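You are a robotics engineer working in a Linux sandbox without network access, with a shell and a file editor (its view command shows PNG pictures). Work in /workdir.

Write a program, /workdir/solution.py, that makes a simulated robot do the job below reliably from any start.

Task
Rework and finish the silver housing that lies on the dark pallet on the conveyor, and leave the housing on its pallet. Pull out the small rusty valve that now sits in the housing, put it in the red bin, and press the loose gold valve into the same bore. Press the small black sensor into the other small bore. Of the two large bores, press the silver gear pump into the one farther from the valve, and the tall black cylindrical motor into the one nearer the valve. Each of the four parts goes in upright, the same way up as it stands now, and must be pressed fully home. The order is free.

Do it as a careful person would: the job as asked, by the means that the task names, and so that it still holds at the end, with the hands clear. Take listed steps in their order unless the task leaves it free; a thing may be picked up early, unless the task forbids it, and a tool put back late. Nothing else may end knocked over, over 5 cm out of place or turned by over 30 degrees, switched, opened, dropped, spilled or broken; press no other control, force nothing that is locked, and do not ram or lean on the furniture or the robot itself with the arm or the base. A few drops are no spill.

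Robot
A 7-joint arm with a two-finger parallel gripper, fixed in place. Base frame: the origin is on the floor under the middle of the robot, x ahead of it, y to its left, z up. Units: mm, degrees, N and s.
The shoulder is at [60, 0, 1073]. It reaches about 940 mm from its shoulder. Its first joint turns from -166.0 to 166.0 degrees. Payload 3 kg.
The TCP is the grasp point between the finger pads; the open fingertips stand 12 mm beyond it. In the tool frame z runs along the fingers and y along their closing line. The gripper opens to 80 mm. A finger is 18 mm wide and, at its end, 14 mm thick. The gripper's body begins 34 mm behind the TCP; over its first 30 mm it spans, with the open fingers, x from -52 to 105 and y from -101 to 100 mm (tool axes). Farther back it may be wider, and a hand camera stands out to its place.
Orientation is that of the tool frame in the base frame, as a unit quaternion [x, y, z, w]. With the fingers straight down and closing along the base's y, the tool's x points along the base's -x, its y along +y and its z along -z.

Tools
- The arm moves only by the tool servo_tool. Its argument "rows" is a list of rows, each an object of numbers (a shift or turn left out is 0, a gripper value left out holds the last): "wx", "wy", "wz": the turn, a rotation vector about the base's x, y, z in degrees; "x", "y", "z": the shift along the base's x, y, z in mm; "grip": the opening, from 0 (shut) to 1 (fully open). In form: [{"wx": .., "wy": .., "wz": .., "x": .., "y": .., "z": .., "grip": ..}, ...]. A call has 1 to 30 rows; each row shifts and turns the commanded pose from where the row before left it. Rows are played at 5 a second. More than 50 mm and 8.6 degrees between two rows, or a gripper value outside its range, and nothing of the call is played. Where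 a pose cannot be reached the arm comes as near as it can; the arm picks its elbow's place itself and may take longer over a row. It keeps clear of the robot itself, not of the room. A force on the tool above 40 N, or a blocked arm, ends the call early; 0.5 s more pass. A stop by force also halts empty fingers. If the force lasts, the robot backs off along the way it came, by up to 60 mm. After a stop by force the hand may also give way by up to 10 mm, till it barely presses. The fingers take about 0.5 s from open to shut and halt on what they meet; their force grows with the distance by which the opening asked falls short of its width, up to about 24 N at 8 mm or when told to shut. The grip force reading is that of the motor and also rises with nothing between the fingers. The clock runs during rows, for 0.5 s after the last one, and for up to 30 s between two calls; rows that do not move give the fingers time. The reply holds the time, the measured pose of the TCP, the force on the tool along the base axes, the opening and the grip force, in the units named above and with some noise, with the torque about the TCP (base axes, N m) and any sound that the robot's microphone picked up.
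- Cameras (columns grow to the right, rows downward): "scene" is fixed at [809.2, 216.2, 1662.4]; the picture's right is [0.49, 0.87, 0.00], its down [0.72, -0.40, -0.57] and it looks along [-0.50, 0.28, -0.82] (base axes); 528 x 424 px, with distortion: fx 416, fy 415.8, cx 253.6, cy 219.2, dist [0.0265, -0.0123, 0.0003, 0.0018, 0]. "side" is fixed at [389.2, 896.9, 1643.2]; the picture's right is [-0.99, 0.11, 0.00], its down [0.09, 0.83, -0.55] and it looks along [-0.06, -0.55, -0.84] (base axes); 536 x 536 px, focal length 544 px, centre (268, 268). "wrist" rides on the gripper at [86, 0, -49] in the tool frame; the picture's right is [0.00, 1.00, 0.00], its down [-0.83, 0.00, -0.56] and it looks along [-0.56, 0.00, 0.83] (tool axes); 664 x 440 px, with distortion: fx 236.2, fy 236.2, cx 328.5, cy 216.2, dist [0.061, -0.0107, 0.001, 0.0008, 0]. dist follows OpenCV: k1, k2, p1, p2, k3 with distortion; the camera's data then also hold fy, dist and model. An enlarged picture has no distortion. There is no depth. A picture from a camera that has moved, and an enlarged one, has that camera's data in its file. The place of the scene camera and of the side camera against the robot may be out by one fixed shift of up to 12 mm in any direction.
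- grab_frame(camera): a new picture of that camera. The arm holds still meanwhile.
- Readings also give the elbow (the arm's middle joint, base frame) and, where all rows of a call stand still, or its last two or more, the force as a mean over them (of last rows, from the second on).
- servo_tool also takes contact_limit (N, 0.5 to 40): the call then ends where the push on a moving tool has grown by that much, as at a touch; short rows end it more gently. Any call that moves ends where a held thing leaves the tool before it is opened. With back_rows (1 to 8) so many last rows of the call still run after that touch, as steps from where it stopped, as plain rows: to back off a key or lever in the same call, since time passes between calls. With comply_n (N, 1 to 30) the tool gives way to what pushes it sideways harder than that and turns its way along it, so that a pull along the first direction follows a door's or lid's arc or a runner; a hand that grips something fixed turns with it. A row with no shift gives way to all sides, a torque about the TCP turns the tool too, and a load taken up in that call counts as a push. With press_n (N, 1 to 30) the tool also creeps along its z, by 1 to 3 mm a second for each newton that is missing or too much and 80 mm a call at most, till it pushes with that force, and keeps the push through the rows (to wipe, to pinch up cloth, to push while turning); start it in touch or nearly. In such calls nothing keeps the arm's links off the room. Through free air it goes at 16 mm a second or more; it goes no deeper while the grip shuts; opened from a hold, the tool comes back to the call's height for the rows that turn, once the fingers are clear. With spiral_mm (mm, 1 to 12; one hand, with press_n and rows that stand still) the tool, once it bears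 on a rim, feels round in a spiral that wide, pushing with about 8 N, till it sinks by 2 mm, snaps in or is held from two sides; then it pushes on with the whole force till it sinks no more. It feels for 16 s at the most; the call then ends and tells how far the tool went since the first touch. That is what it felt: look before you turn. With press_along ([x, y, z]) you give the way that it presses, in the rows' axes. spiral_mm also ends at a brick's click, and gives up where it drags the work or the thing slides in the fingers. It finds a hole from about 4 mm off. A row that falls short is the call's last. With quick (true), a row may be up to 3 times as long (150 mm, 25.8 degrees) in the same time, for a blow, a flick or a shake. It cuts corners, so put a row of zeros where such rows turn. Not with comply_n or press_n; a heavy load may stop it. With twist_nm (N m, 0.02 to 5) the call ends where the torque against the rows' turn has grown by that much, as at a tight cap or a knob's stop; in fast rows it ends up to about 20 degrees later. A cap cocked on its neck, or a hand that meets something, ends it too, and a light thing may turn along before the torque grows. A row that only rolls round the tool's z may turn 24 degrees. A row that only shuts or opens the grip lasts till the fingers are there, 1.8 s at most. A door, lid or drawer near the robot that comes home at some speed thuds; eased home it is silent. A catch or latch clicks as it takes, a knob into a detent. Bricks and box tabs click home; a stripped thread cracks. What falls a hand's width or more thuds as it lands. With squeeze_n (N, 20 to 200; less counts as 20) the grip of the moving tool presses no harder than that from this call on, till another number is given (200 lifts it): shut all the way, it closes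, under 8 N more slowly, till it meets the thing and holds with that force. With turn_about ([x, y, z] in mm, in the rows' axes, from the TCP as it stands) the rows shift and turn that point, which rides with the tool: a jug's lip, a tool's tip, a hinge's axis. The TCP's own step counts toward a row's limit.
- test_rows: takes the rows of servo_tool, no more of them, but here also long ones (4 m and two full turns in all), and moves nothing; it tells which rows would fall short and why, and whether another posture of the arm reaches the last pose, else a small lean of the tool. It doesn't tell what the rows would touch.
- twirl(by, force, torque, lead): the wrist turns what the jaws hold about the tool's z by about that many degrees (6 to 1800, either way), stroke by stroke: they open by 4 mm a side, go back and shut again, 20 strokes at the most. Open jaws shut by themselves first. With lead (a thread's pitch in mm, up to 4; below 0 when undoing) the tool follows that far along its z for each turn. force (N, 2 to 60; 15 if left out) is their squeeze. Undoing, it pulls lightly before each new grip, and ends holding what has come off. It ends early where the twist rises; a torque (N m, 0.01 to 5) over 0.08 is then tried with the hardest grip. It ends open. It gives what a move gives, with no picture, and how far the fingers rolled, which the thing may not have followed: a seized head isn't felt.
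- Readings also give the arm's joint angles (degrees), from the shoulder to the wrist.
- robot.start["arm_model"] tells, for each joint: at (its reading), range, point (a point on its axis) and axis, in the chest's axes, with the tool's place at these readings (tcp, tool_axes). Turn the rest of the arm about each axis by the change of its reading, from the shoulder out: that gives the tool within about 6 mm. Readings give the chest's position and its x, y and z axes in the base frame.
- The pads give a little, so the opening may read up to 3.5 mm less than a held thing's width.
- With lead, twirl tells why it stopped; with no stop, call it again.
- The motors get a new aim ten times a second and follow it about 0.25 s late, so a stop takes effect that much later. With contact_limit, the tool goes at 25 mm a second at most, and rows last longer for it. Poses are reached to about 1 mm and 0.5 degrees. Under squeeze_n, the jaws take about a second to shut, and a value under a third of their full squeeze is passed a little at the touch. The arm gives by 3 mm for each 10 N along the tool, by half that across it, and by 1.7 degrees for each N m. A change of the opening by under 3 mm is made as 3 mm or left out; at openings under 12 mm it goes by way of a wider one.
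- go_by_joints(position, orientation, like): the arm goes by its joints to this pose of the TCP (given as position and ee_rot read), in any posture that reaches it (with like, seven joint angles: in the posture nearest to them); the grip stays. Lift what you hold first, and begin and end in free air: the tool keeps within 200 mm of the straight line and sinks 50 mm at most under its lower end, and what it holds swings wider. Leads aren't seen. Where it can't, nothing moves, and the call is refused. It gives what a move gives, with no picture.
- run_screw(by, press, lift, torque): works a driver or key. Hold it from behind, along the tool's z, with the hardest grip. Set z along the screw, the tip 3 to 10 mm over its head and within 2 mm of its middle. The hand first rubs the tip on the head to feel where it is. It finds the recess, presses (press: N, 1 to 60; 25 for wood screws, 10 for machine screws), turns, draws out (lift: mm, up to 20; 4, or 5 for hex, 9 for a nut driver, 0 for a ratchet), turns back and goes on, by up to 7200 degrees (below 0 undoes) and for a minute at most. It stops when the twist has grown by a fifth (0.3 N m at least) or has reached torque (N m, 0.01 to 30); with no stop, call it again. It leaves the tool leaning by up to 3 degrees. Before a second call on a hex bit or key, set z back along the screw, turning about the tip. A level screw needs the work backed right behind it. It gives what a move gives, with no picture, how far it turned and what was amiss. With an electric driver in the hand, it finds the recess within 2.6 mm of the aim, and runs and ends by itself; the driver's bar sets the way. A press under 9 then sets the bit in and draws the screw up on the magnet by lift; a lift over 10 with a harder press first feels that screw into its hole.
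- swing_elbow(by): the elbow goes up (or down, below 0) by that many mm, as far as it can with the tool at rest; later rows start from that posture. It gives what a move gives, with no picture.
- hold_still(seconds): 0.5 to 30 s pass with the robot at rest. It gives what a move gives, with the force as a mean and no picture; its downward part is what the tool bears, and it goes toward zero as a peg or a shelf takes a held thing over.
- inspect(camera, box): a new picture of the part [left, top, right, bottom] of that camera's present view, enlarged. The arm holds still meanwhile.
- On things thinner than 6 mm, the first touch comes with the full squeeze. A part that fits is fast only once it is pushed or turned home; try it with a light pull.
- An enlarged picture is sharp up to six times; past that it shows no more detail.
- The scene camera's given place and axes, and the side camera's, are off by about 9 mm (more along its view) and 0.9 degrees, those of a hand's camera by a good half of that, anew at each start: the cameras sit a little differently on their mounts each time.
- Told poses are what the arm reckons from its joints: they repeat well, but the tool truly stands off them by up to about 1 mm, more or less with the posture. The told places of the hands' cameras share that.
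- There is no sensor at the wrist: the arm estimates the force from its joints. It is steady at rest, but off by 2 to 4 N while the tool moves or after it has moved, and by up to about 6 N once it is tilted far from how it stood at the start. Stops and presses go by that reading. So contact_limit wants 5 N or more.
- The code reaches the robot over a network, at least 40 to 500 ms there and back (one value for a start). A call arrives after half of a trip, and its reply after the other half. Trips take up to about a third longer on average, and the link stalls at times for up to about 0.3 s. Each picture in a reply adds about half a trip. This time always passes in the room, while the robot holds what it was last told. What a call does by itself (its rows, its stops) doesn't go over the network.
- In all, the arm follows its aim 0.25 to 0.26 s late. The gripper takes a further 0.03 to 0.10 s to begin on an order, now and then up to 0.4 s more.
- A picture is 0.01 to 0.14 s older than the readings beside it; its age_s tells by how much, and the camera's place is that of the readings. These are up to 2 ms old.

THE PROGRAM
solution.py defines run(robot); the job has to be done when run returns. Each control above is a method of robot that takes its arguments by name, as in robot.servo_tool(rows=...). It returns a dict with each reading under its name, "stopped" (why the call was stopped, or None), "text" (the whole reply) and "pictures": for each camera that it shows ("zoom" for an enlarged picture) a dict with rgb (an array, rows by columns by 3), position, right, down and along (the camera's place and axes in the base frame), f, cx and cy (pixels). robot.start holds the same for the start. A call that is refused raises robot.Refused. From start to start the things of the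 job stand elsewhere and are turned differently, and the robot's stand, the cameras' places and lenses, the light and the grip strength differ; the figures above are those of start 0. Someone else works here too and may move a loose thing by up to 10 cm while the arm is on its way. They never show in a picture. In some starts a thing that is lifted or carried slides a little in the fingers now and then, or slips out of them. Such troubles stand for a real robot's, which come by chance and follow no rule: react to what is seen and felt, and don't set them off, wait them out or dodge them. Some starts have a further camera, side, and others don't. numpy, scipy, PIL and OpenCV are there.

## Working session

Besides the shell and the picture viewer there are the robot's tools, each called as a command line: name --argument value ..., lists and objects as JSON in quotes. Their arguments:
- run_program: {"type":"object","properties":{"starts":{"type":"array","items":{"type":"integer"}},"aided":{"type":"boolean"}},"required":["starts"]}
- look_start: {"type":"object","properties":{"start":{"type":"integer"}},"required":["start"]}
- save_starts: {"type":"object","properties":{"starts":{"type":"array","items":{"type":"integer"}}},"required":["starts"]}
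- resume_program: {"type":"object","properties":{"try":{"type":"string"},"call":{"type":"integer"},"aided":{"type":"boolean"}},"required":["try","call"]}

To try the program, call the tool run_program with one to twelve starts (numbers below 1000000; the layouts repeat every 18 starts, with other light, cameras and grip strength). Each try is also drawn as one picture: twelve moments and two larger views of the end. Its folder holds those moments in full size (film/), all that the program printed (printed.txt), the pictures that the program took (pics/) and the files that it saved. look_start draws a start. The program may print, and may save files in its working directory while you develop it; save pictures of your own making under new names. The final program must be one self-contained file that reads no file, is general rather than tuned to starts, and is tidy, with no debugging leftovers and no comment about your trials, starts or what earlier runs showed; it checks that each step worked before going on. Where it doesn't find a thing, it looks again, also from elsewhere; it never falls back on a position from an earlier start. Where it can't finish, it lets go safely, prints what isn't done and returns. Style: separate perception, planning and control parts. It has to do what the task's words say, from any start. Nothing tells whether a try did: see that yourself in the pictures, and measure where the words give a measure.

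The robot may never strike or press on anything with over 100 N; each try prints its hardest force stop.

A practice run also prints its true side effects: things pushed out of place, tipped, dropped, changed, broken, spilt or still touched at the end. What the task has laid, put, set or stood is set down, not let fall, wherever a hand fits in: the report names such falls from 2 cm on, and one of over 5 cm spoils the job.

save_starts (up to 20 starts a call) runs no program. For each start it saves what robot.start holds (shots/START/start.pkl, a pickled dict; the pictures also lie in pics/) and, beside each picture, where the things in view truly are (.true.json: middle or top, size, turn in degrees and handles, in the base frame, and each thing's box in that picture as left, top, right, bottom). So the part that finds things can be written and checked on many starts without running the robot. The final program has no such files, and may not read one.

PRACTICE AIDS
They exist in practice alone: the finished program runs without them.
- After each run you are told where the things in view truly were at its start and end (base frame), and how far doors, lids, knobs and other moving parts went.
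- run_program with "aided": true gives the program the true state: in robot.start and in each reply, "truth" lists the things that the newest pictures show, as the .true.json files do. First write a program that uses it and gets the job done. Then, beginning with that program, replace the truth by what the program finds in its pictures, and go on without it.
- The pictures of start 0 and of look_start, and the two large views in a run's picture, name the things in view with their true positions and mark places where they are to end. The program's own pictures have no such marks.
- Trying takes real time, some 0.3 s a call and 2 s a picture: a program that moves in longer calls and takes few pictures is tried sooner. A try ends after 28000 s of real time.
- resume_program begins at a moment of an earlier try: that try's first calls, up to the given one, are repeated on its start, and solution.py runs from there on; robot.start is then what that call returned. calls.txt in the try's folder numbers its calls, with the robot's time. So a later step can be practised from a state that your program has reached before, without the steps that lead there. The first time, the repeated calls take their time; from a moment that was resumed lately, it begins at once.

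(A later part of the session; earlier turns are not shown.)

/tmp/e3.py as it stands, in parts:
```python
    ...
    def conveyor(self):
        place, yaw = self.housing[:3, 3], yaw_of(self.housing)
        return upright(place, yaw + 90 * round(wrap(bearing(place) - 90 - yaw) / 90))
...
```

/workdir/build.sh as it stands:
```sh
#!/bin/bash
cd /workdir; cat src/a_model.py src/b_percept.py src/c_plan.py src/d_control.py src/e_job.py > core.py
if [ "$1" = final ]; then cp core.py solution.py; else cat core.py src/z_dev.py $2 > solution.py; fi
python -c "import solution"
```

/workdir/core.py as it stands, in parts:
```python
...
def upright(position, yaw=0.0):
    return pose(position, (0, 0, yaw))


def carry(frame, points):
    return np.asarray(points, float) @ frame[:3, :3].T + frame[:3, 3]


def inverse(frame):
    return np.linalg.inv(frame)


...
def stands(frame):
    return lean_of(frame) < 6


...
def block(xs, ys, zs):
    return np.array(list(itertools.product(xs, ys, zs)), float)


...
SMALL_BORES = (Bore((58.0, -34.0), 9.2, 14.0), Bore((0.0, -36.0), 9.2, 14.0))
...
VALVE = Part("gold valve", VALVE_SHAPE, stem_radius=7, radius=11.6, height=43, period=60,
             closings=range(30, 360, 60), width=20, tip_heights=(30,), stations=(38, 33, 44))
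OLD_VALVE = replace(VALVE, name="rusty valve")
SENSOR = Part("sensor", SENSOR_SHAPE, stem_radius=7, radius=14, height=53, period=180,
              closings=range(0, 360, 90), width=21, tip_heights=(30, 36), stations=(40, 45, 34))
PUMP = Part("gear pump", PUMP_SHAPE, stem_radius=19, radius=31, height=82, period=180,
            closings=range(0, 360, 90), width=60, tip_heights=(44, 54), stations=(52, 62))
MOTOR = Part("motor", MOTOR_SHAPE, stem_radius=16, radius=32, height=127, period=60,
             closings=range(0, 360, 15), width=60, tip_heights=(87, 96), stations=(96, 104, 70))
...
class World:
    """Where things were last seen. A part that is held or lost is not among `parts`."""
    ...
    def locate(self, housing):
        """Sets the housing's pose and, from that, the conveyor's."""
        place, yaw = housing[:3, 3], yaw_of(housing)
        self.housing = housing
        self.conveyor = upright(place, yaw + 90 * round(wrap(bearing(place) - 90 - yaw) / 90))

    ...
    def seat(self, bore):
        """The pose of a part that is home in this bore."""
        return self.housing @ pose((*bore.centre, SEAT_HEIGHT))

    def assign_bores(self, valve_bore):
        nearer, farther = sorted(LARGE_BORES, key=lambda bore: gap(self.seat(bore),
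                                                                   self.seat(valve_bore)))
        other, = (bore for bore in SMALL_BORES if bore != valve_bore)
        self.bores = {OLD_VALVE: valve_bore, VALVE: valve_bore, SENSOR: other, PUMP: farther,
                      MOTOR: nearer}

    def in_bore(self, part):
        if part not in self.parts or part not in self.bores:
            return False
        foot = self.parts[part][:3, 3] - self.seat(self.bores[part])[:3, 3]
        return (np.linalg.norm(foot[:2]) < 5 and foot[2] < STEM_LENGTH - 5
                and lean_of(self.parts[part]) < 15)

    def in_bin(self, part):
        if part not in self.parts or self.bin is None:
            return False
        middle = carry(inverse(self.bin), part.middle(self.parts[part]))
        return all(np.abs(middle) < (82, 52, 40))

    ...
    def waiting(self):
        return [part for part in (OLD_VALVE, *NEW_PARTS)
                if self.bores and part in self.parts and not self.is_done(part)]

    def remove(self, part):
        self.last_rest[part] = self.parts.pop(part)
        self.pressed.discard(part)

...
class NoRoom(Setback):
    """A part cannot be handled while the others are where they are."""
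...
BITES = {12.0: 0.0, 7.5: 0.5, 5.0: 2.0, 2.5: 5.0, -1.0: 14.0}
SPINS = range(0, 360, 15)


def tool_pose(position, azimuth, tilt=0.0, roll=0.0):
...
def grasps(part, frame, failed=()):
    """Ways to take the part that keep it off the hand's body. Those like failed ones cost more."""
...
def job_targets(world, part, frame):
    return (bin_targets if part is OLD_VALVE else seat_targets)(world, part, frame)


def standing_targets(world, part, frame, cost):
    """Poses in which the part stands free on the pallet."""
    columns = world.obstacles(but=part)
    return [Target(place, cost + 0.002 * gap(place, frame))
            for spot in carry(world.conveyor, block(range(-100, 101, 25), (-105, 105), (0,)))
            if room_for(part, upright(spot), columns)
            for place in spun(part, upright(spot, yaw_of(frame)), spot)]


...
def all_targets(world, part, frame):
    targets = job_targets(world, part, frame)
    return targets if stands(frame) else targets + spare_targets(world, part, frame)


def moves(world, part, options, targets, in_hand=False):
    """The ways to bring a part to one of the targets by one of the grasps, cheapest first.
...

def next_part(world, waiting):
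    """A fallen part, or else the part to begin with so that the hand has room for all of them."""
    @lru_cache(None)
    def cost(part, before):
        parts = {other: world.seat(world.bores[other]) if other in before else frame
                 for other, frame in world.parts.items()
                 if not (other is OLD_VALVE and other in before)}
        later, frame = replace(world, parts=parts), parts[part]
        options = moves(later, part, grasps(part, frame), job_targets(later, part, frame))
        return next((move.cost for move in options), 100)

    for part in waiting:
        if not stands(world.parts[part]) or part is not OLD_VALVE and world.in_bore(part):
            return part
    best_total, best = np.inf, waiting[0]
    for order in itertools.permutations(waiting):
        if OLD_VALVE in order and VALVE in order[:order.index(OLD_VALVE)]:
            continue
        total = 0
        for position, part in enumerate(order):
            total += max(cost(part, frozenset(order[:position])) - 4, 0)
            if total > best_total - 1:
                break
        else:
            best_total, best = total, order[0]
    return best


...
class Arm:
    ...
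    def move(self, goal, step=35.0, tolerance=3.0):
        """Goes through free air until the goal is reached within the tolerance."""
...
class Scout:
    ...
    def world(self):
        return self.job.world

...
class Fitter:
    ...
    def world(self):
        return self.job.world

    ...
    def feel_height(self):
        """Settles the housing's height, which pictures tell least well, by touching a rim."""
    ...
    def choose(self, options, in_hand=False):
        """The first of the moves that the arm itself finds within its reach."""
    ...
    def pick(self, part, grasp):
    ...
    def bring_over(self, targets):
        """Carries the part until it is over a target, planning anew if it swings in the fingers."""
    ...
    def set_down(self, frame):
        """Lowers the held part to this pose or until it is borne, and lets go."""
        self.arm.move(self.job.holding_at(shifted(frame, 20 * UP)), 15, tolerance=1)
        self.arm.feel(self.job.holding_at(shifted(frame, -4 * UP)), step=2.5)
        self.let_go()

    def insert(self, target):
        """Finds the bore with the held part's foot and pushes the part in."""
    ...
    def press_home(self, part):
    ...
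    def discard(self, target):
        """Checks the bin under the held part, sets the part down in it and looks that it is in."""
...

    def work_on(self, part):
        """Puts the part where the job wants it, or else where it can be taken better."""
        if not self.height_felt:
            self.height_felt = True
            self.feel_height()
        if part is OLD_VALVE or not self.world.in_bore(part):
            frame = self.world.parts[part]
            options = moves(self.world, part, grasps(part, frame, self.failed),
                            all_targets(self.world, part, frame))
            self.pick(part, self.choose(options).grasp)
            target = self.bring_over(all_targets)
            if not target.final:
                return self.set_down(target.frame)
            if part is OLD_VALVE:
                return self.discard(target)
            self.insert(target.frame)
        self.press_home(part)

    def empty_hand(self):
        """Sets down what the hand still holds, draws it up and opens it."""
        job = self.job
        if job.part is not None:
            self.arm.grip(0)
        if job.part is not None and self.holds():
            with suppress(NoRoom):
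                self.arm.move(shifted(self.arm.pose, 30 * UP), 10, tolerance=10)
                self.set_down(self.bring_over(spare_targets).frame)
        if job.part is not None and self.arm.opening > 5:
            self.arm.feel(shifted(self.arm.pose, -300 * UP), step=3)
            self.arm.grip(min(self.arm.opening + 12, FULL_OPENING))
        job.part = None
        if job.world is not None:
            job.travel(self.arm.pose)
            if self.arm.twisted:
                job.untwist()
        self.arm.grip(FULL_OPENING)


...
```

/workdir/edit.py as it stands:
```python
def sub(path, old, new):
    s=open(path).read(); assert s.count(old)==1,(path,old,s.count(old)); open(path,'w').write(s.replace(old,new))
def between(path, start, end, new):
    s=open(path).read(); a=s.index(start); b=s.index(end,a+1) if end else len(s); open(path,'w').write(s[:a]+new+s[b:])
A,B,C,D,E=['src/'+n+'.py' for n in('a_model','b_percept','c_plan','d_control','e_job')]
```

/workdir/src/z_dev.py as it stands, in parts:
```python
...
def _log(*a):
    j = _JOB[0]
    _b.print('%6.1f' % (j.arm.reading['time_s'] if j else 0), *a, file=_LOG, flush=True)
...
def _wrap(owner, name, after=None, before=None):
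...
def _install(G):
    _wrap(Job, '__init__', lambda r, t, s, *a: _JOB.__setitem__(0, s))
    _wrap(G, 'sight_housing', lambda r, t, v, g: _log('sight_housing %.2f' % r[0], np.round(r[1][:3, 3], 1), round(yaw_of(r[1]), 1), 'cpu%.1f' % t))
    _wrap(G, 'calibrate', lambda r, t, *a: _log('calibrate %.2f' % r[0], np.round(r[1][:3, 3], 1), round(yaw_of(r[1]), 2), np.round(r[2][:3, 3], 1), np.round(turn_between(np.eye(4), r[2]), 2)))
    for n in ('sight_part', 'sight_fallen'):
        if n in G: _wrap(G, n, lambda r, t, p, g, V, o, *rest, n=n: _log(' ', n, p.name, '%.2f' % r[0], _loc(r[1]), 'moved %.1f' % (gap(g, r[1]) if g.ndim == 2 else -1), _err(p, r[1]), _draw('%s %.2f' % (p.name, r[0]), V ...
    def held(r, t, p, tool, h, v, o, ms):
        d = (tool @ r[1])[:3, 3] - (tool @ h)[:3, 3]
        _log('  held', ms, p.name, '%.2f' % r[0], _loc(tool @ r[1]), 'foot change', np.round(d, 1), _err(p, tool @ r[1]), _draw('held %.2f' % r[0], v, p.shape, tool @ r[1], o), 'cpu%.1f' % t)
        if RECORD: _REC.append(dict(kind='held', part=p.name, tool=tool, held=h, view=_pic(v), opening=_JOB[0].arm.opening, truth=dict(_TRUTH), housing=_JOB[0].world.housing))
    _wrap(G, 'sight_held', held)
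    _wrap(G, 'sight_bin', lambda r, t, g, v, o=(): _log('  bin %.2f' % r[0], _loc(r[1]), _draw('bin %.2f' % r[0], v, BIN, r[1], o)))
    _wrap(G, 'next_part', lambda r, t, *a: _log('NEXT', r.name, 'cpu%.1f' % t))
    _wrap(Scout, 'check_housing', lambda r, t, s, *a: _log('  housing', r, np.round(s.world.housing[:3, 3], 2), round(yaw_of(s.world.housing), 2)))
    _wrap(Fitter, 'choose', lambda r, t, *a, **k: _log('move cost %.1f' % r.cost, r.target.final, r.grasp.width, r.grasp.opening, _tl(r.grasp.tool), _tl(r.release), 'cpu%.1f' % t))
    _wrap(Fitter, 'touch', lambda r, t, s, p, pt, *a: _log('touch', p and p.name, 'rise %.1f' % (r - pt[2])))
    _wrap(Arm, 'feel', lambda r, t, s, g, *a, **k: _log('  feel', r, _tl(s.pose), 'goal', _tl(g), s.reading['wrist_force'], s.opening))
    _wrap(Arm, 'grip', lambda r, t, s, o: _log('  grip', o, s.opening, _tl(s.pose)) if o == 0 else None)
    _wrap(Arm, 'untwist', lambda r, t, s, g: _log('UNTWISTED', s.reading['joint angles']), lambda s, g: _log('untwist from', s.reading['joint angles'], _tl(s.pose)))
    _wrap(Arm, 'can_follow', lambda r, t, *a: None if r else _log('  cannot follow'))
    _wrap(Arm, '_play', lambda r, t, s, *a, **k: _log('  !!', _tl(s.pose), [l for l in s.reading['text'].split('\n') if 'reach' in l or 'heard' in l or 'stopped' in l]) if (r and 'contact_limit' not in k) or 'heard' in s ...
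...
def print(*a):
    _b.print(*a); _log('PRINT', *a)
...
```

run_program --starts '[14,4,32,22,240,241]' --aided true

```text
start 14: the program ran to its end; ended at 785 s after 450 calls; force stops 1, the hardest at 40 N; side effects: none; picture: runs/028_start14/film.png
truly, at the start (base frame, mm): rusty valve with a torn seal middle [342.0, 543.0, 919.0], turned -45.0 degrees; red reject bin middle [585.0, 314.0, 849.0], turned -129.0 degrees; non-return valve middle [449.0, 619.0, 897.0], turned -45.0 degrees; valve bore of housing four four one six top [342.0, 543.0, 898.0], turned -45.0 degrees; clutch sensor middle [418.0, 647.0, 902.0], turned -31.0 degrees; sensor bore of housing four four one six top [300.0, 583.0, 898.0], turned -45.0 degrees; gear pump middle [202.0, 598.0, 917.0], turned -45.0 degrees; pump bore of housing four four one six top [297.0, 643.0, 898.0], turned -45.0 degrees; pump motor middle [337.0, 733.0, 939.0], turned -45.0 degrees; motor bore of housing four four one six top [363.0, 596.0, 898.0], turned -45.0 degrees; hanging air screwdriver four middle [639.0, 478.0, 1352.0], slid to -0.0 (shut 0.0, open 200.0)
truly, at the end (base frame, mm): rusty valve with a torn seal middle [566.0, 347.0, 835.0], turned -63.0 degrees; red reject bin middle [585.0, 314.0, 849.0], turned -129.0 degrees; non-return valve middle [342.0, 542.0, 919.0], turned -43.0 degrees; valve bore of housing four four one six top [342.0, 543.0, 898.0], turned -45.0 degrees; clutch sensor middle [299.0, 581.0, 924.0], turned -32.0 degrees; sensor bore of housing four four one six top [300.0, 583.0, 898.0], turned -45.0 degrees; gear pump middle [295.0, 644.0, 939.0], turned -30.0 degrees; pump bore of housing four four one six top [297.0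, 644.0, 898.0], turned -45.0 degrees; pump motor middle [366.0, 598.0, 961.0], turned -45.0 degrees; motor bore of housing four four one six top [363.0, 596.0, 898.0], turned -45.0 degrees; hanging air screwdriver four middle [639.0, 478.0, 1352.0], slid to -0.0 (shut 0.0, open 200.0); raw casting middle [844.0, 491.0, 1018.0], turned -45.0 degrees; parts crate middle [886.0, 532.0, 1127.0], turned -45.0 degrees; valve-fitted housing middle [325.0, 608.0, 901.0], turned -45.0 degrees
truly, parts that move: hanging air screwdriver four slides from 0 (shut) to 200 (open) mm: -0 at the start, -0 to -0 on the way, -0 at the end; hanging air screwdriver three slides from 0 (shut) to 200 (open) mm: -0 at the start, -0 to -0 on the way, -0 at the end; grease nozzle slides from 0 (shut) to 160 (open) mm: -0 at the start, -0 to -0 on the way, -0 at the end
Setback: a move was stopped: stopped in row 6: the held thing left the tool; the commanded pose is now the measured one
Setback: a move was stopped: stopped in row 6: the held thing left the tool; the commanded pose is now the measured one
Setback: a move was stopped: stopped in row 1: the force on the tool passed its limit at 40 N (the readings are from after the stop); the commanded pose is now the measured one
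The housing is finished.

start 4: the program ran to its end; ended at 551 s after 314 calls; force stops 0; side effects: none; picture: runs/028_start4/film.png
truly, at the start (base frame, mm): rusty valve with a torn seal middle [307.0, 366.0, 919.0], turned -45.0 degrees; red reject bin middle [581.0, 149.0, 849.0], turned -139.0 degrees; non-return valve middle [414.0, 442.0, 897.0], turned -45.0 degrees; valve bore of housing four four one six top [307.0, 366.0, 898.0], turned -45.0 degrees; clutch sensor middle [357.0, 515.0, 902.0], turned 99.0 degrees; sensor bore of housing four four one six top [264.0, 406.0, 898.0], turned -45.0 degrees; gear pump middle [166.0, 421.0, 917.0], turned -45.0 degrees; pump bore of housing four four one six top [262.0, 467.0, 898.0], turned -45.0 degrees; pump motor middle [302.0, 556.0, 939.0], turned -45.0 degrees; motor bore of housing four four one six top [327.0, 419.0, 898.0], turned -45.0 degrees; hanging air screwdriver four middle [604.0, 301.0, 1352.0], slid to -0.0 (shut 0.0, open 200.0); raw casting middle [809.0, 314.0, 1018.0], turned -45.0 degrees; valve-fitted housing middle [290.0, 431.0, 901.0], turned -45.0 degrees; parts crate middle [850.0, 355.0, 1127.0], turned -45.0 degrees; workpiece pallet middle [290.0, 431.0, 874.0], turned -45.0 degrees; raw casting middle [877.0, 382.0, 1070.0], turned -45.0 degrees
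truly, at the end (base frame, mm): rusty valve with a torn seal middle [557.0, 177.0, 835.0], turned -15.0 degrees; red reject bin middle [581.0, 149.0, 849.0], turned -139.0 degrees; non-return valve middle [307.0, 367.0, 919.0], turned -44.0 degrees; valve bore of housing four four one six top [307.0, 366.0, 898.0], turned -45.0 degrees; clutch sensor middle [265.0, 406.0, 924.0], turned 98.0 degrees; sensor bore of housing four four one six top [265.0, 406.0, 898.0], turned -45.0 degrees; gear pump middle [261.0, 467.0, 939.0], turned -30.0 degrees; pump bore of housing four four one six top [262.0, 467.0, 898.0], turned -45.0 degrees; pump motor middle [329.0, 421.0, 961.0], turned -45.0 degrees; motor bore of housing four four one six top [327.0, 419.0, 898.0], turned -45.0 degrees; hanging air screwdriver four middle [604.0, 301.0, 1352.0], slid to -0.0 (shut 0.0, open 200.0); raw casting middle [809.0, 314.0, 1018.0], turned -45.0 degrees; parts crate middle [850.0, 355.0, 1127.0], turned -45.0 degrees; raw casting middle [877.0, 382.0, 1070.0], turned -45.0 degrees
truly, parts that move: hanging air screwdriver four slides from 0 (shut) to 200 (open) mm: -0 at the start, -0 to -0 on the way, -0 at the end
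The housing is finished.

start 32: the program ran to its end; ended at 491 s after 319 calls; force stops 0; side effects: none; picture: runs/028_start32/film.png
truly, at the start (base frame, mm): rusty valve with a torn seal middle [342.0, 543.0, 919.0], turned -45.0 degrees; red reject bin middle [585.0, 314.0, 849.0], turned -129.0 degrees; non-return valve middle [449.0, 619.0, 897.0], turned -45.0 degrees; valve bore of housing four four one six top [342.0, 543.0, 898.0], turned -45.0 degrees; clutch sensor middle [418.0, 647.0, 902.0], turned -31.0 degrees; sensor bore of housing four four one six top [300.0, 583.0, 898.0], turned -45.0 degrees; gear pump middle [201.0, 598.0, 917.0], turned -45.0 degrees; pump bore of housing four four one six top [297.0, 644.0, 898.0], turned -45.0 degrees; pump motor middle [337.0, 733.0, 939.0], turned -45.0 degrees; motor bore of housing four four one six top [363.0, 596.0, 898.0], turned -45.0 degrees
truly, at the end (base frame, mm): rusty valve with a torn seal middle [559.0, 337.0, 835.0], turned -15.0 degrees; red reject bin middle [585.0, 314.0, 849.0], turned -129.0 degrees; non-return valve middle [342.0, 543.0, 919.0], turned -45.0 degrees; valve bore of housing four four one six top [342.0, 543.0, 898.0], turned -45.0 degrees; clutch sensor middle [299.0, 583.0, 924.0], turned -32.0 degrees; sensor bore of housing four four one six top [300.0, 583.0, 898.0], turned -45.0 degrees; gear pump middle [296.0, 644.0, 939.0], turned -30.0 degrees; pump bore of housing four four one six top [297.0, 644.0, 898.0], turned -45.0 degrees; pump motor middle [365.0, 599.0, 961.0], turned -45.0 degrees; motor bore of housing four four one six top [363.0, 596.0, 898.0], turned -45.0 degrees; hanging air screwdriver four middle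 [639.0, 478.0, 1352.0], slid to -0.0 (shut 0.0, open 200.0); raw casting middle [844.0, 491.0, 1018.0], turned -45.0 degrees; parts crate middle [885.0, 532.0, 1127.0], turned -45.0 degrees; valve-fitted housing middle [325.0, 608.0, 901.0], turned -45.0 degrees
truly, parts that move: hanging air screwdriver four slides from 0 (shut) to 200 (open) mm: -0 at the start, -0 to -0 on the way, -0 at the end; hanging air screwdriver three slides from 0 (shut) to 200 (open) mm: -0 at the start, -0 to -0 on the way, -0 at the end; grease nozzle slides from 0 (shut) to 160 (open) mm: -0 at the start, -0 to -0 on the way, -0 at the end
The housing is finished.

start 22: the program ran to its end; ended at 861 s after 419 calls; force stops 0; side effects: none; picture: runs/028_start22/film.png
truly, at the start (base frame, mm): rusty valve with a torn seal middle [307.0, 366.0, 919.0], turned -45.0 degrees; red reject bin middle [580.0, 149.0, 849.0], turned -139.0 degrees; non-return valve middle [413.0, 442.0, 897.0], turned -45.0 degrees; valve bore of housing four four one six top [307.0, 366.0, 898.0], turned -45.0 degrees; clutch sensor middle [357.0, 516.0, 902.0], turned 99.0 degrees; sensor bore of housing four four one six top [264.0, 406.0, 898.0], turned -45.0 degrees; gear pump middle [166.0, 421.0, 917.0], turned -45.0 degrees; pump bore of housing four four one six top [261.0, 467.0, 898.0], turned -45.0 degrees; pump motor middle [302.0, 557.0, 939.0], turned -45.0 degrees; motor bore of housing four four one six top [327.0, 419.0, 898.0], turned -45.0 degrees; valve-fitted housing middle [290.0, 431.0, 901.0], turned -45.0 degrees; workpiece pallet middle [290.0, 431.0, 874.0], turned -45.0 degrees; grease cartridge middle [261.0, 827.0, 965.0], turned -45.0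 degrees
truly, at the end (base frame, mm): rusty valve with a torn seal middle [558.0, 177.0, 835.0], turned -15.0 degrees; red reject bin middle [580.0, 149.0, 849.0], turned -139.0 degrees; non-return valve middle [308.0, 366.0, 919.0], turned -45.0 degrees; valve bore of housing four four one six top [307.0, 367.0, 898.0], turned -45.0 degrees; clutch sensor middle [356.0, 516.0, 902.0], turned 99.0 degrees; sensor bore of housing four four one six top [264.0, 406.0, 898.0], turned -45.0 degrees; gear pump middle [261.0, 467.0, 939.0], turned -45.0 degrees; pump bore of housing four four one six top [261.0, 467.0, 898.0], turned -45.0 degrees; pump motor middle [328.0, 422.0, 961.0], turned -45.0 degrees; motor bore of housing four four one six top [327.0, 420.0, 898.0], turned -45.0 degrees; hanging air screwdriver four middle [604.0, 301.0, 1352.0], slid to -0.0 (shut 0.0, open 200.0); raw casting middle [809.0, 314.0, 1018.0], turned -45.0 degrees; parts crate middle [850.0, 356.0, 1127.0], turned -45.0 degrees; raw casting middle [877.0, 383.0, 1070.0], turned -45.0 degrees
truly, parts that move: hanging air screwdriver four slides from 0 (shut) to 200 (open) mm: -0 at the start, -0 to -0 on the way, -0 at the end
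Setback: a move was stopped: stopped in row 5: the held thing left the tool; the commanded pose is now the measured one
Setback: no grasp has room and is within reach
Setback: no grasp has room and is within reach
Setback: no grasp has room and is within reach
Not done: sensor

start 240: the program ran to its end; ended at 636 s after 358 calls; force stops 0; side effects: none; picture: runs/028_start240/film.png
truly, at the start (base frame, mm): rusty valve with a torn seal middle [307.0, 508.0, 919.0], turned -45.0 degrees; red reject bin middle [457.0, 413.0, 849.0], turned 132.0 degrees; non-return valve middle [413.0, 584.0, 897.0], turned -45.0 degrees; valve bore of housing four four one six top [307.0, 508.0, 898.0], turned -45.0 degrees; clutch sensor middle [386.0, 635.0, 902.0], turned 124.0 degrees; sensor bore of housing four four one six top [264.0, 547.0, 898.0], turned -45.0 degrees; gear pump middle [166.0, 562.0, 917.0], turned -45.0 degrees; pump bore of housing four four one six top [261.0, 608.0, 898.0], turned -45.0 degrees; pump motor middle [302.0, 698.0, 939.0], turned -45.0 degrees; motor bore of housing four four one six top [327.0, 561.0, 898.0], turned -45.0 degrees; valve-fitted housing middle [290.0, 573.0, 901.0], turned -45.0 degrees; workpiece pallet middle [290.0, 573.0, 874.0], turned -45.0 degrees
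truly, at the end (base frame, mm): rusty valve with a torn seal middle [483.0, 437.0, 835.0], turned -45.0 degrees; red reject bin middle [457.0, 413.0, 849.0], turned 132.0 degrees; non-return valve middle [308.0, 508.0, 919.0], turned -45.0 degrees; valve bore of housing four four one six top [307.0, 508.0, 898.0], turned -45.0 degrees; clutch sensor middle [265.0, 548.0, 924.0], turned 125.0 degrees; sensor bore of housing four four one six top [264.0, 548.0, 898.0], turned -45.0 degrees; gear pump middle [262.0, 609.0, 939.0], turned -30.0 degrees; pump bore of housing four four one six top [261.0, 608.0, 898.0], turned -45.0 degrees; pump motor middle [329.0, 563.0, 961.0], turned -45.0 degrees; motor bore of housing four four one six top [327.0, 561.0, 898.0], turned -45.0 degrees; hanging air screwdriver four middle [604.0, 443.0, 1352.0], slid to -0.0 (shut 0.0, open 200.0); valve-fitted housing middle [290.0, 573.0, 901.0], turned -45.0 degrees; workpiece pallet middle [290.0, 573.0, 874.0], turned -45.0 degrees; parts crate middle [850.0, 497.0, 1127.0], turned -45.0 degrees
truly, parts that move: hanging air screwdriver four slides from 0 (shut) to 200 (open) mm: -0 at the start, -0 to -0 on the way, -0 at the end; hanging air screwdriver three slides from 0 (shut) to 200 (open) mm: -0 at the start, -0 to -0 on the way, -0 at the end
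Setback: a move was stopped: stopped in row 7: the held thing left the tool; the commanded pose is now the measured one
The housing is finished.

start 241: the program ran to its end; ended at 536 s after 357 calls; force stops 0; side effects: none; picture: runs/028_start241/film.png
truly, at the start (base frame, mm): rusty valve with a torn seal middle [342.0, 472.0, 919.0], turned -45.0 degrees; red reject bin middle [567.0, 287.0, 849.0], turned -53.0 degrees; non-return valve middle [449.0, 548.0, 897.0], turned -45.0 degrees; valve bore of housing four four one six top [342.0, 472.0, 898.0], turned -45.0 degrees; clutch sensor middle [400.0, 598.0, 902.0], turned -45.0 degrees; sensor bore of housing four four one six top [300.0, 512.0, 898.0], turned -45.0 degrees; gear pump middle [202.0, 527.0, 917.0], turned -45.0 degrees; pump bore of housing four four one six top [297.0, 573.0, 898.0], turned -45.0 degrees; pump motor middle [337.0, 663.0, 939.0], turned -45.0 degrees; motor bore of housing four four one six top [363.0, 525.0, 898.0], turned -45.0 degrees; hanging air screwdriver four middle [639.0, 407.0, 1352.0], slid to -0.0 (shut 0.0, open 200.0)
truly, at the end (base frame, mm): rusty valve with a torn seal middle [546.0, 252.0, 835.0], turned -45.0 degrees; red reject bin middle [567.0, 287.0, 849.0], turned -53.0 degrees; non-return valve middle [342.0, 472.0, 919.0], turned -44.0 degrees; valve bore of housing four four one six top [342.0, 472.0, 898.0], turned -45.0 degrees; clutch sensor middle [301.0, 512.0, 924.0], turned -44.0 degrees; sensor bore of housing four four one six top [300.0, 512.0, 898.0], turned -45.0 degrees; gear pump middle [298.0, 573.0, 939.0], turned -30.0 degrees; pump bore of housing four four one six top [297.0, 573.0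, 898.0], turned -45.0 degrees; pump motor middle [364.0, 529.0, 961.0], turned -45.0 degrees; motor bore of housing four four one six top [363.0, 526.0, 898.0], turned -45.0 degrees; hanging air screwdriver four middle [639.0, 407.0, 1352.0], slid to -0.0 (shut 0.0, open 200.0); parts crate middle [886.0, 461.0, 1127.0], turned -45.0 degrees; valve-fitted housing middle [325.0, 538.0, 901.0], turned -45.0 degrees; workpiece pallet middle [325.0, 537.0, 874.0], turned -45.0 degrees; raw casting middle [913.0, 489.0, 1070.0], turned -45.0 degrees
truly, parts that move: hanging air screwdriver four slides from 0 (shut) to 200 (open) mm: -0 at the start, -0 to -0 on the way, -0 at the end
Setback: a move was stopped: stopped in row 3: the held thing left the tool; the commanded pose is now the measured one
The housing is finished.
```

```bash
cd /workdir; grep -v "sight_housing\|  housing\|feel False\|sight_part motor\|sight_part gear\|sight_part gold\|sight_part rusty" runs/028_start22/log.txt | uniq -c -f1 | cut -c1-200 | head -120
```

```text
      1   45.6 calibrate 0.77 [289.9 431.7 877.8] -44.64 [-4.7  4.5 -3.2] [ 0.09  0.53 -0.47]
      1   57.3   bin 0.87 (405.4 3.5 -66.0|y-4 l0.0) #1
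      1   69.5   sight_part sensor 0.72 (-11.9 106.5 0.2|y144 l0.0) moved 1.3 err [-0.8 -0.2  2.5] tilt 0 #4 cpu0.5
      1  106.5 NEXT rusty valve cpu2.5
      1  116.2   grip 0 0.0 [-0.7 -36.5 181.4 az225.4 t0.1 r-0.0]
      1  123.9   feel True [0.1 -36.1 61.4 az225.4 t-0.2 r0.3] goal [-0.0 -36.0 52.0 az225.5 t-0.0 r0.0] [0.4, -1.0, 1.5] 0.0
      1  125.5 touch None rise -0.6
      1  125.5 calibrate 0.77 [289.9 431.6 877.2] -44.74 [-4.6  4.5 -2.6] [ 0.19  0.5  -0.38]
      1  125.5 move cost 0.8 True 20 35 [58.0 -34.2 64.0 az195.4 t-0.0 r0.0] [370.5 6.7 -19.9 az225.4 t-0.0 r0.0] cpu0.2
      1  141.2   grip 0 19.3 [58.6 -34.2 63.8 az195.4 t0.1 r-0.0]
      1  143.7   held 12 rusty valve 0.53 (58.0 -34.7 56.4|y-180 l0.0) foot change [0. 0. 0.] err [-0.4  0.1  1.1] tilt 0 #9 cpu0.2
      1  143.7 move cost 0.7 True 20 35 [58.2 -34.6 98.2 az195.4 t0.1 r-0.0] [370.6 6.9 -20.0 az225.4 t0.1 r-0.0] cpu0.1
      1  152.5   held 12 rusty valve 0.42 (370.0 6.9 70.1|y-150 l0.1) foot change [0. 0. 0.] err [-0.5  0.2  1.8] tilt 0 #10 cpu0.2
      1  152.5   bin 0.73 (406.0 4.1 -65.4|y-4 l0.0) #11
      1  161.4   feel True [370.2 7.8 -20.0 az225.4 t-0.0 r-0.1] goal [370.6 6.9 -24.0 az225.4 t0.1 r-0.0] [0.0, -1.5, 2.2] 19.3
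      1  175.6   sight_part sensor 0.79 (-12.2 106.5 0.2|y144 l0.0) moved 0.0 err [-0.8 -0.2  1.9] tilt 0 #15 cpu0.6
      1  213.6 NEXT gold valve cpu1.1
      1  213.6 move cost 0.2 True 20 35 [79.5 94.3 42.2 az195.5 t-0.0 r0.0] [57.8 -34.0 64.0 az195.5 t0.0 r0.0] cpu0.0
      1  234.7   grip 0 19.3 [80.0 93.9 41.9 az195.6 t0.3 r-0.0]
      1  237.2   held 12 gold valve 0.59 (81.1 95.2 35.2|y-60 l0.6) foot change [0. 0. 0.] err [0.3 0.2 0.9] tilt 0 #19 cpu0.3
      1  237.2 move cost 0.1 True 20 35 [80.3 94.4 76.9 az195.3 t-0.2 r0.1] [57.3 -34.5 63.7 az195.3 t0.3 r-0.0] cpu0.0
      1  243.6   held 12 gold valve 0.60 (57.9 -33.3 69.9|y-60 l0.3) foot change [0. 0. 0.] err [-0.3  0.1  1.6] tilt 0 #20 cpu0.3
      1  245.9   held 12 gold valve 0.57 (57.4 -33.7 65.5|y-60 l0.4) foot change [0. 0. 0.] err [-0.2  0.3  1.2] tilt 0 #21 cpu0.3
      1  254.7   feel True [58.3 -34.7 63.5 az195.1 t0.4 r0.1] goal [58.0 -34.5 57.7 az195.3 t0.3 r-0.0] [0.5, -0.9, 1.7] 19.3
      1  254.7   held 12 gold valve 0.65 (58.8 -34.2 21.8|y-60 l0.1) foot change [0. 0. 0.] err [-0.4  0.   0.5] tilt 0 #22 cpu0.3
      1  262.6   grip 0 0.0 [58.8 -35.0 180.8 az195.1 t0.4 r0.1]
      1  269.6   feel True [57.9 -33.0 76.6 az195.2 t-0.1 r-0.2] goal [58.5 -34.0 49.0 az195.1 t-0.0 r0.0] [-2.5, -4.1, 8.8] 0.0
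      1  271.3 touch gold valve rise -0.4
      1  277.2   sight_part sensor 0.77 (-12.2 106.0 0.2|y143 l0.0) moved 0.5 err [-1.1 -0.5  1.9] tilt 0 #25 cpu0.7
      1  309.8 NEXT sensor cpu0.4
      1  309.8 move cost 9.6 True 21 40 [-12.2 106.0 51.1 az278.7 t-30.0 r0.0] [-0.2 -36.1 72.9 az278.7 t-30.0 r-0.0] cpu0.0
      1  316.6   sight_part sensor 0.76 (-11.8 107.3 0.2|y144 l0.0) moved 1.3 err [0.1 0.1 1.9] tilt 0 #27 cpu0.6
      1  321.9   sight_part sensor 0.71 (-11.2 107.0 0.2|y143 l0.0) moved 0.5 err [ 0.2 -0.5  1.9] tilt 0 #28 cpu0.6
      1  327.9   grip 0 19.3 [-11.3 106.7 51.3 az278.4 t-30.0 r-0.0]
      1  330.3   held 12 sensor 0.59 (-12.5 107.8 34.7|y144 l0.0) foot change [0. 0. 0.] err [0.9 1.  1.4] tilt 0 #29 cpu0.3
      1  330.3 move cost 0.2 True 21 40 [-12.2 107.4 85.8 az278.9 t-30.0 r-0.0] [0.0 -36.5 73.1 az278.9 t-30.0 r-0.0] cpu0.0
      1  333.8   !! [-12.4 106.9 151.1 az279.0 t-30.0 r-0.0] ['stopped in row 5: the held thing left the tool; the commanded pose is now the measured one']
      1  333.8 PRINT Setback: a move was stopped: stopped in row 5: the held thing left the tool; the commanded pose is now the measured one
      1  335.2   grip 0 0.0 [-12.4 106.9 151.1 az278.9 t-30.0 r-0.0]
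      1  340.3 untwist from [111.4, -74.3, -35.3, 157.3, -33.5, 63.0, -0.5] [0.3 -169.4 300.2 az278.9 t-30.1 r-0.1]
      1  342.6 UNTWISTED [97.7, -45.2, -19.8, 140.6, -13.9, 83.0, 40.1]
      1  356.4   bin 0.76 (406.0 3.8 -65.4|y-4 l0.0) #33
      1  368.9   sight_part sensor 0.70 (-13.6 106.4 -0.2|y144 l0.0) moved 1.2 err [-0.9  0.8  1.5] tilt 0 #34 cpu0.6
      1  399.8 NEXT sensor cpu0.5
      1  399.8 PRINT Setback: no grasp has room and is within reach
      1  406.3 untwist from [99.9, -46.0, -21.3, 140.7, -15.0, 83.2, 40.9] [-0.4 -170.4 299.7 az225.5 t-0.1 r-0.5]
      1  407.6 UNTWISTED [96.1, -45.1, -18.8, 140.8, -13.0, 82.6, 38.7]
      1  411.5   sight_part sensor 0.78 (-13.4 106.2 -0.2|y144 l0.0) moved 0.3 err [-0.9  0.5  1.5] tilt 0 #38 cpu0.6
      1  444.2 NEXT gear pump cpu0.1
      1  444.2 move cost 0.2 True 60 74 [-79.9 -95.0 56.2 az225.2 t-0.0 r0.0] [-45.1 5.0 78.0 az240.2 t-0.0 r0.0] cpu0.0
      1  469.2   grip 0 60.1 [-80.6 -94.6 55.6 az225.2 t0.3 r0.0]
      1  471.6   held 12 gear pump 0.71 (-80.1 -95.5 14.4|y0 l0.1) foot change [ -0.2  -0.5 -21.5] err [0.8 0.1 0.6] tilt 0 #41 cpu0.4
      1  471.6 move cost 0.0 True 60 74 [-80.2 -95.1 91.3 az225.1 t-0.1 r-0.2] [-45.3 5.5 98.9 az225.1 t-0.0 r-0.1] cpu0.0
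      1  477.9   held 12 gear pump 0.72 (-44.9 5.3 70.1|y0 l0.1) foot change [0. 0. 0.] err [ 0.8 -0.   0.3] tilt 0 #42 cpu0.4
      1  480.4   held 12 gear pump 0.69 (-45.4 5.3 65.6|y0 l0.1) foot change [0. 0. 0.] err [0.5 0.3 1.8] tilt 0 #43 cpu0.4
      1  493.9   feel True [-44.8 6.2 98.3 az225.0 t-0.2 r-0.4] goal [-45.4 5.9 92.9 az225.1 t-0.0 r-0.1] [0.8, -1.8, -3.5] 59.6
      1  493.9   held 12 gear pump 0.71 (-45.1 5.9 21.4|y0 l0.4) foot change [0. 0. 0.] err [1.1 0.3 0.6] tilt 0 #44 cpu0.4
      1  502.0   grip 0 0.0 [-45.1 6.0 181.3 az225.0 t-0.2 r-0.4]
      1  508.5   feel True [-45.4 5.5 115.7 az225.0 t0.0 r-0.3] goal [-45.2 5.4 88.0 az225.0 t-0.0 r0.0] [-0.3, -0.6, 2.6] 0.0
      1  510.2 touch gear pump rise -0.3
      1  515.7   sight_part sensor 0.79 (-13.5 106.3 -0.2|y144 l0.0) moved 0.1 err [-0.8  0.7  1.5] tilt 0 #47 cpu0.6
      1  549.4 NEXT sensor cpu0.2
      1  549.4 PRINT Setback: no grasp has room and is within reach
      1  556.6   sight_part sensor 0.78 (-13.4 106.2 -0.2|y144 l0.0) moved 0.1 err [-0.9  0.6  1.5] tilt 0 #51 cpu0.6
      1  590.1 NEXT motor cpu0.1
      1  590.1 move cost 0.0 True 60 76 [-79.6 94.3 99.2 az225.9 t-0.0 r0.0] [34.9 18.0 121.0 az225.9 t-0.0 r0.0] cpu0.1
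      1  610.5   grip 0 60.1 [-79.6 95.2 99.3 az226.1 t-0.0 r0.0]
      1  613.0   held 12 motor 0.70 (-79.3 94.8 34.7|y60 l0.1) foot change [0. 0. 0.] err [-1.6 -1.2  1.4] tilt 0 #55 cpu0.2
      1  613.0 move cost 0.0 True 60 76 [-79.3 95.2 133.8 az225.5 t0.1 r-0.0] [34.8 18.3 121.1 az225.5 t-0.0 r0.0] cpu0.0
      1  620.2   held 12 motor 0.74 (34.3 17.7 123.9|y60 l0.1) foot change [0. 0. 0.] err [-1.1 -1.9  1.6] tilt 0 #56 cpu0.2
      1  623.6   held 12 motor 0.66 (35.4 17.5 64.7|y60 l0.1) foot change [0. 0. 0.] err [-1.5 -2.8  1.4] tilt 0 #57 cpu0.2
      1  635.9   feel True [34.7 18.3 121.1 az225.4 t0.4 r-0.0] goal [35.2 18.6 115.1 az225.5 t-0.0 r0.0] [0.6, 1.4, -6.0] 60.1
      1  635.9   held 12 motor 0.67 (34.7 17.4 22.0|y60 l0.4) foot change [0. 0. 0.] err [-1.9 -2.2  0.7] tilt 0 #58 cpu0.2
      1  644.3   grip 0 0.0 [34.8 17.8 180.7 az225.4 t0.4 r-0.0]
      1  650.2   feel True [35.1 19.1 160.6 az225.5 t-0.1 r0.2] goal [35.2 18.3 133.0 az225.4 t-0.0 r0.0] [-0.6, -1.7, 3.1] 0.0
      1  651.9 touch motor rise -0.4
      1  655.9   sight_part sensor 0.76 (-13.6 106.2 -0.2|y144 l0.0) moved 0.1 err [-0.9  0.6  1.5] tilt 0 #60 cpu0.5
      1  691.0 NEXT sensor cpu0.0
      1  691.0 PRINT Setback: no grasp has room and is within reach
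      1  696.9 untwist from [97.6, -45.6, -19.8, 140.7, -13.9, 83.1, 39.9] [0.3 -170.9 300.5 az225.3 t-0.1 r-0.3]
      1  698.2 UNTWISTED [94.9, -44.8, -17.9, 140.8, -12.4, 82.4, 38.3]
      1  702.3   sight_part sensor 0.74 (-13.3 106.2 -0.2|y144 l0.0) moved 0.2 err [-0.8  0.5  1.5] tilt 0 #64 cpu0.7
      1  742.2 untwist from [89.2, -43.5, -13.9, 140.9, -9.4, 82.1, 35.0] [0.2 -170.7 299.8 az225.4 t0.3 r0.0]
      1  743.6 UNTWISTED [85.8, -42.9, -11.4, 140.9, -7.6, 81.7, 33.2]
      1  747.8   sight_part sensor 0.75 (-13.4 106.3 -0.2|y144 l0.0) moved 0.1 err [-0.7  0.6  1.5] tilt 0 #68 cpu0.6
      1  787.1   sight_part sensor 0.75 (-13.4 106.4 -0.2|y144 l0.0) moved 0.1 err [-0.7  0.7  1.5] tilt 0 #72 cpu0.6
      1  826.5   sight_part sensor 0.76 (-13.5 106.4 -0.2|y144 l0.0) moved 0.1 err [-0.8  0.8  1.5] tilt 0 #76 cpu0.6
      1  860.8 PRINT Not done: sensor
```

```bash
cd /workdir; grep -n -B14 -A6 "passed its limit" runs/028_start14/log.txt | grep -v "sight_housing" | cut -c1-200 | head -50
```

```text
149- 647.1 move cost 0.6 True 60 76 [-79.9 94.5 100.1 az225.2 t-10.0 r0.0] [35.0 18.1 122.4 az225.2 t-10.0 r-0.0] cpu0.1
150- 653.3   sight_part motor 0.76 (-80.0 95.5 -0.3|y119 l0.0) moved 1.0 err [-2.2 -0.4  0.1] tilt 0 #79 cpu0.3
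151- 656.2   sight_part motor 0.74 (-80.0 95.8 -0.3|y119 l0.0) moved 0.6 err [-2.  -0.2  0.1] tilt 0 #80 cpu0.3
152- 661.3   feel False [-79.7 95.3 98.9 az225.2 t-10.1 r-0.0] goal [-80.0 95.6 100.1 az225.2 t-10.0 r0.0] [-1.0, -0.1, -0.4] 75.7
153- 663.9   grip 0 60.1 [-79.6 95.6 100.2 az225.2 t-10.0 r0.1]
154- 666.1   held 12 motor 0.63 (-81.0 95.8 34.7|y-60 l0.2) foot change [0. 0. 0.] err [-2.6 -0.7  0.1] tilt 0 #81 cpu0.3
155- 666.1 move cost 0.0 True 60 76 [-80.2 95.7 135.2 az225.2 t-10.1 r-0.1] [35.4 18.2 122.5 az225.2 t-10.0 r0.1] cpu0.0
156- 672.1   held 12 motor 0.56 (35.6 17.9 123.5|y-60 l0.3) foot change [0. 0. 0.] err [-2.5 -0.7 -0.1] tilt 0 #82 cpu0.3
157- 675.0   held 12 motor 0.61 (35.6 18.4 65.4|y-60 l0.4) foot change [0. 0. 0.] err [-2.7 -0.3 -0.2] tilt 1 #83 cpu0.3
158- 675.0   housing True [324.64 608.89 875.89] -44.79
159- 685.7   feel True [35.3 19.3 122.5 az225.2 t-9.9 r0.4] goal [35.3 18.5 116.5 az225.2 t-10.0 r0.1] [-0.5, -0.5, -5.0] 60.1
160- 685.7   held 12 motor 0.64 (35.5 19.0 22.0|y-60 l0.3) foot change [0. 0. 0.] err [-2.1 -0.7 -0.6] tilt 1 #84 cpu0.3
161- 693.7   grip 0 0.0 [35.0 18.4 183.1 az225.2 t-0.3 r-0.0]
162- 701.8   feel True [34.1 19.3 160.9 az225.2 t-0.5 r0.1] goal [34.9 18.4 133.0 az225.2 t-0.0 r0.0] [-1.5, -1.7, 6.9] 0.0
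163: 702.6   !! [34.2 19.0 160.9 az225.2 t-0.3 r0.1] ['stopped in row 1: the force on the tool passed its limit at 40 N (the readings are from after the stop); the commanded pose is now the measured o
164: 702.6 PRINT Setback: a move was stopped: stopped in row 1: the force on the tool passed its limit at 40 N (the readings are from after the stop); the commanded pose is now the measured one
165- 706.9   housing True [324.5  608.61 875.89] -44.67
166- 706.9   sight_part gold valve 0.88 (58.3 -35.6 22.0|y122 l0.0) moved 0.2 err [-1.2  0.1  0.4] tilt 0 #85 cpu0.2
167- 706.9   sight_part sensor 0.75 (0.6 -37.8 22.0|y13 l0.0) moved 0.3 err [-0.8  0.2  0.4] tilt 0 #86 cpu0.5
168- 706.9   sight_part gear pump 0.75 (-46.5 4.0 22.0|y15 l0.0) moved 0.3 err [-0.9  0.  -0.1] tilt 0 #87 cpu1.1
169- 706.9   sight_part motor 0.79 (35.8 18.5 22.0|y120 l0.0) moved 0.9 err [-2.2 -1.6  0.4] tilt 0 #88 cpu0.3
170- 734.5 NEXT motor cpu0.0
```

```bash
cd /workdir; rm -rf src_v5; cp -r src src_v5; cat > /tmp/e5.py <<'E'
from edit import *
sub(C, "block(range(-100, 101, 25), (-105, 105), (0,)))\n            if room_for", "block(range(-70, 71, 20), (-105, 105), (0,)))\n            if room_for")
sub(C, "SPINS = range(0, 360, 15)\n", "SPINS = range(0, 360, 15)\nNO_WAY = 100.0             # the cost of a part that cannot be moved at all\n")
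sub(C, '''def next_part(world, waiting):
''', '''def least_cost(world, part, targets):
    frame = world.parts[part]
    options = moves(world, part, grasps(part, frame), targets(world, part, frame))
    return next((move.cost for move in options), NO_WAY)


def clearing_targets(world, part, other):
    """Places on the pallet for the other part that leave the hand more room for this one."""
    @lru_cache(None)
    def cost(*spot):
        parts = {**rest, other: upright(spot)} if spot else rest
        return least_cost(replace(world, parts=parts), part, all_targets)

    rest = dict(world.parts)
    frame = rest.pop(other)
    limit = cost(*frame[:3, 3]) - 3
    targets = standing_targets(world, other, frame, 0) if cost() < limit else []
    return [replace(target, cost=target.cost + later) for target in targets
            if (later := cost(*target.frame[:3, 3].round(1))) < limit]


def next_part(world, waiting):
''')
sub(C, '''        later, frame = replace(world, parts=parts), parts[part]
        options = moves(later, part, grasps(part, frame), job_targets(later, part, frame))
        return next((move.cost for move in options), 100)
''', '''        return least_cost(replace(world, parts=parts), part, job_targets)
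''')
sub(A, '''    def remove(self, part):
''', '''    def in_the_way(self, part):
        """The other parts that could be set aside: loose ones first, and the tallest first."""
        others = [other for other, frame in self.parts.items()
                  if other is not part and stands(frame) and not self.in_bin(other)]
        return sorted(others, key=lambda other: (other in self.pressed, -other.height))

    def remove(self, part):
''')
between(E, '    def work_on(self, part):', '    def empty_hand(self):', '''    def plan_pick(self, part, targets):
        """The best grasp that brings the part to one of the targets, or None."""
        options = grasps(part, self.world.parts[part], self.failed)
        with suppress(NoRoom):
            return self.choose(moves(self.world, part, options, targets)).grasp

    def make_room(self, part):
        """Sets aside another part that keeps the hand from this one."""
        for other in self.world.in_the_way(part):
            targets = clearing_targets(self.world, part, other)
            if grasp := self.plan_pick(other, targets):
                self.pick(other, grasp)
                return self.set_down(self.bring_over(lambda *_: targets).frame)
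        raise NoRoom(f"the hand has no room to take the {part.name}")

    def work_on(self, part):
        """Puts the part where the job wants it, or else where it can be taken better."""
        if not self.height_felt:
            self.height_felt = True
            self.feel_height()
        if part is OLD_VALVE or not self.world.in_bore(part):
            grasp = self.plan_pick(part, all_targets(self.world, part, self.world.parts[part]))
            if grasp is None:
                return self.make_room(part)
            self.pick(part, grasp)
            target = self.bring_over(all_targets)
            if not target.final:
                return self.set_down(target.frame)
            if part is OLD_VALVE:
                return self.discard(target)
            self.insert(target.frame)
        self.press_home(part)

''')
E
PYTHONPATH=. python /tmp/e5.py && ./build.sh dev && python lint.py; awk 'length>100' core.py
cat > t21.py <<'E'
from core import *
import time
np.set_printoptions(suppress=True, precision=1)
def mk(parts):
    w=World(); w.locate(upright((289.9,431.6,877.2),-44.74)); w.assign_bores(SMALL_BORES[0]); w.bin=w.conveyor@upright((406,4,-66),-4)
    w.parts={p:(w.seat(w.bores[p]) if v is None else w.conveyor@upright((*v[:2],0),v[2])) for p,v in parts.items()}
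    w.pressed={p for p,v in parts.items() if v is None}; return w
for parts in ({MOTOR:(-79.8,94.6,60),PUMP:(-80,-95,0),SENSOR:(-13.6,106.4,144),VALVE:None},{MOTOR:None,PUMP:None,SENSOR:(-13.6,106.4,144),VALVE:None}):
    w=mk(parts); print('now',least_cost(w,SENSOR,all_targets))
    for other in w.in_the_way(SENSOR):
        t0=time.process_time(); T=clearing_targets(w,SENSOR,other)
        m=next(moves(w,other,grasps(other,w.parts[other]),T),None)
        print(' ',other.name,len(T),m and (round(m.cost,1),carry(inverse(w.conveyor),m.target.frame[:3,3])),'%.1fs'%(time.process_time()-t0))
        if m:
            w2=replace(w,parts={**w.parts,other:m.target.frame},pressed=w.pressed-{other}); wait=w2.waiting(); print('   then',next_part(w2,wait).name,[(p.name,round(least_cost(w2,p,job_targets),1)) for p in wait])
E
OMP_NUM_THREADS=1 python t21.py
```

```text
once: ['run']
outline unused {'eye'}
undefined: set()
now 15.084937393188476
  motor 144 (np.float64(1.2), array([  70., -105.,    0.])) 0.7s
   then sensor [('sensor', np.float64(0.7)), ('gear pump', np.float64(0.0)), ('motor', np.float64(0.0))]
  gear pump 0 None 0.1s
  gold valve 0 None 0.1s
now 100.0
  motor 144 (np.float64(7.5), array([ -70., -105.,    0.])) 1.8s
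   then sensor [('sensor', np.float64(7.2)), ('motor', np.float64(0.0))]
  gear pump 0 None 0.0s
  gold valve 0 None 0.0s
```

```bash
cd /workdir; cat > /tmp/e6.py <<'E'
from edit import *
sub(C, "NO_WAY = 100.0             # the cost of a part that cannot be moved at all\n", "NO_WAY = 100.0             # the cost of a part that cannot be moved at all\nWORTH_CLEARING = 10.0      # the saving in cost for which another part is set aside\n")
sub(C, "    limit = cost(*frame[:3, 3]) - 3\n", "    limit = cost(*frame[:3, 3]) - WORTH_CLEARING\n")
between(E, '    def plan_pick(self, part, targets):', '            target = self.bring_over(all_targets)', '''    def plan_move(self, part, targets):
        """The best way to bring the part to one of the targets, or None."""
        options = grasps(part, self.world.parts[part], self.failed)
        with suppress(NoRoom):
            return self.choose(moves(self.world, part, options, targets))

    def make_room(self, part):
        """Sets aside another part that keeps the hand from this one, if there is such a part."""
        for other in self.world.in_the_way(part):
            targets = clearing_targets(self.world, part, other)
            if move := self.plan_move(other, targets):
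                self.pick(other, move.grasp)
                self.set_down(self.bring_over(lambda *_: targets).frame)
                return True
        return False

    def work_on(self, part):
        """Puts the part where the job wants it, or else sees to it that it can be taken better."""
        if not self.height_felt:
            self.height_felt = True
            self.feel_height()
        if part is OLD_VALVE or not self.world.in_bore(part):
            move = self.plan_move(part, all_targets(self.world, part, self.world.parts[part]))
            if (move is None or move.cost > WORTH_CLEARING) and self.make_room(part):
                return
            if move is None:
                raise NoRoom(f"the hand has no room to take the {part.name}")
            self.pick(part, move.grasp)
''')
sub('src/z_dev.py', "    _wrap(Fitter, 'touch',", "    _wrap(Fitter, 'make_room', lambda r, t, s, p: _log('MAKE_ROOM', p.name, r, 'cpu%.1f' % t))\n    _wrap(Fitter, 'touch',")
E
PYTHONPATH=. python /tmp/e6.py && ./build.sh dev && python lint.py; awk 'length>100' core.py; OMP_NUM_THREADS=1 python t21.py
cat > x_room.py <<'E'


# practice only: makes the planner want more room, to exercise setting a part aside
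WORTH_CLEARING = 3.0
E
./build.sh dev x_room.py; grep -h "move cost" runs/02[0-8]*/log.txt | awk '$4>3 && $6==21 {print int($4)}' | sort -n | uniq -c
```

```text
once: ['run']
outline unused {'eye'}
undefined: set()
now 15.084937393188476
  motor 120 (np.float64(1.2), array([  70., -105.,    0.])) 0.7s
   then sensor [('sensor', np.float64(0.7)), ('gear pump', np.float64(0.0)), ('motor', np.float64(0.0))]
  gear pump 0 None 0.0s
  gold valve 0 None 0.0s
now 100.0
  motor 144 (np.float64(7.5), array([ -70., -105.,    0.])) 1.8s
   then sensor [('sensor', np.float64(7.2)), ('motor', np.float64(0.0))]
  gear pump 0 None 0.1s
  gold valve 0 None 0.0s
      4 3
      3 4
      2 5
      8 6
      2 7
      2 8
      1 9
      2 10
      1 15
      2 16
      1 25
      1 26
      2 29
      1 36
      1 46
      1 56
      1 66
      1 76
      1 86
      1 96
```

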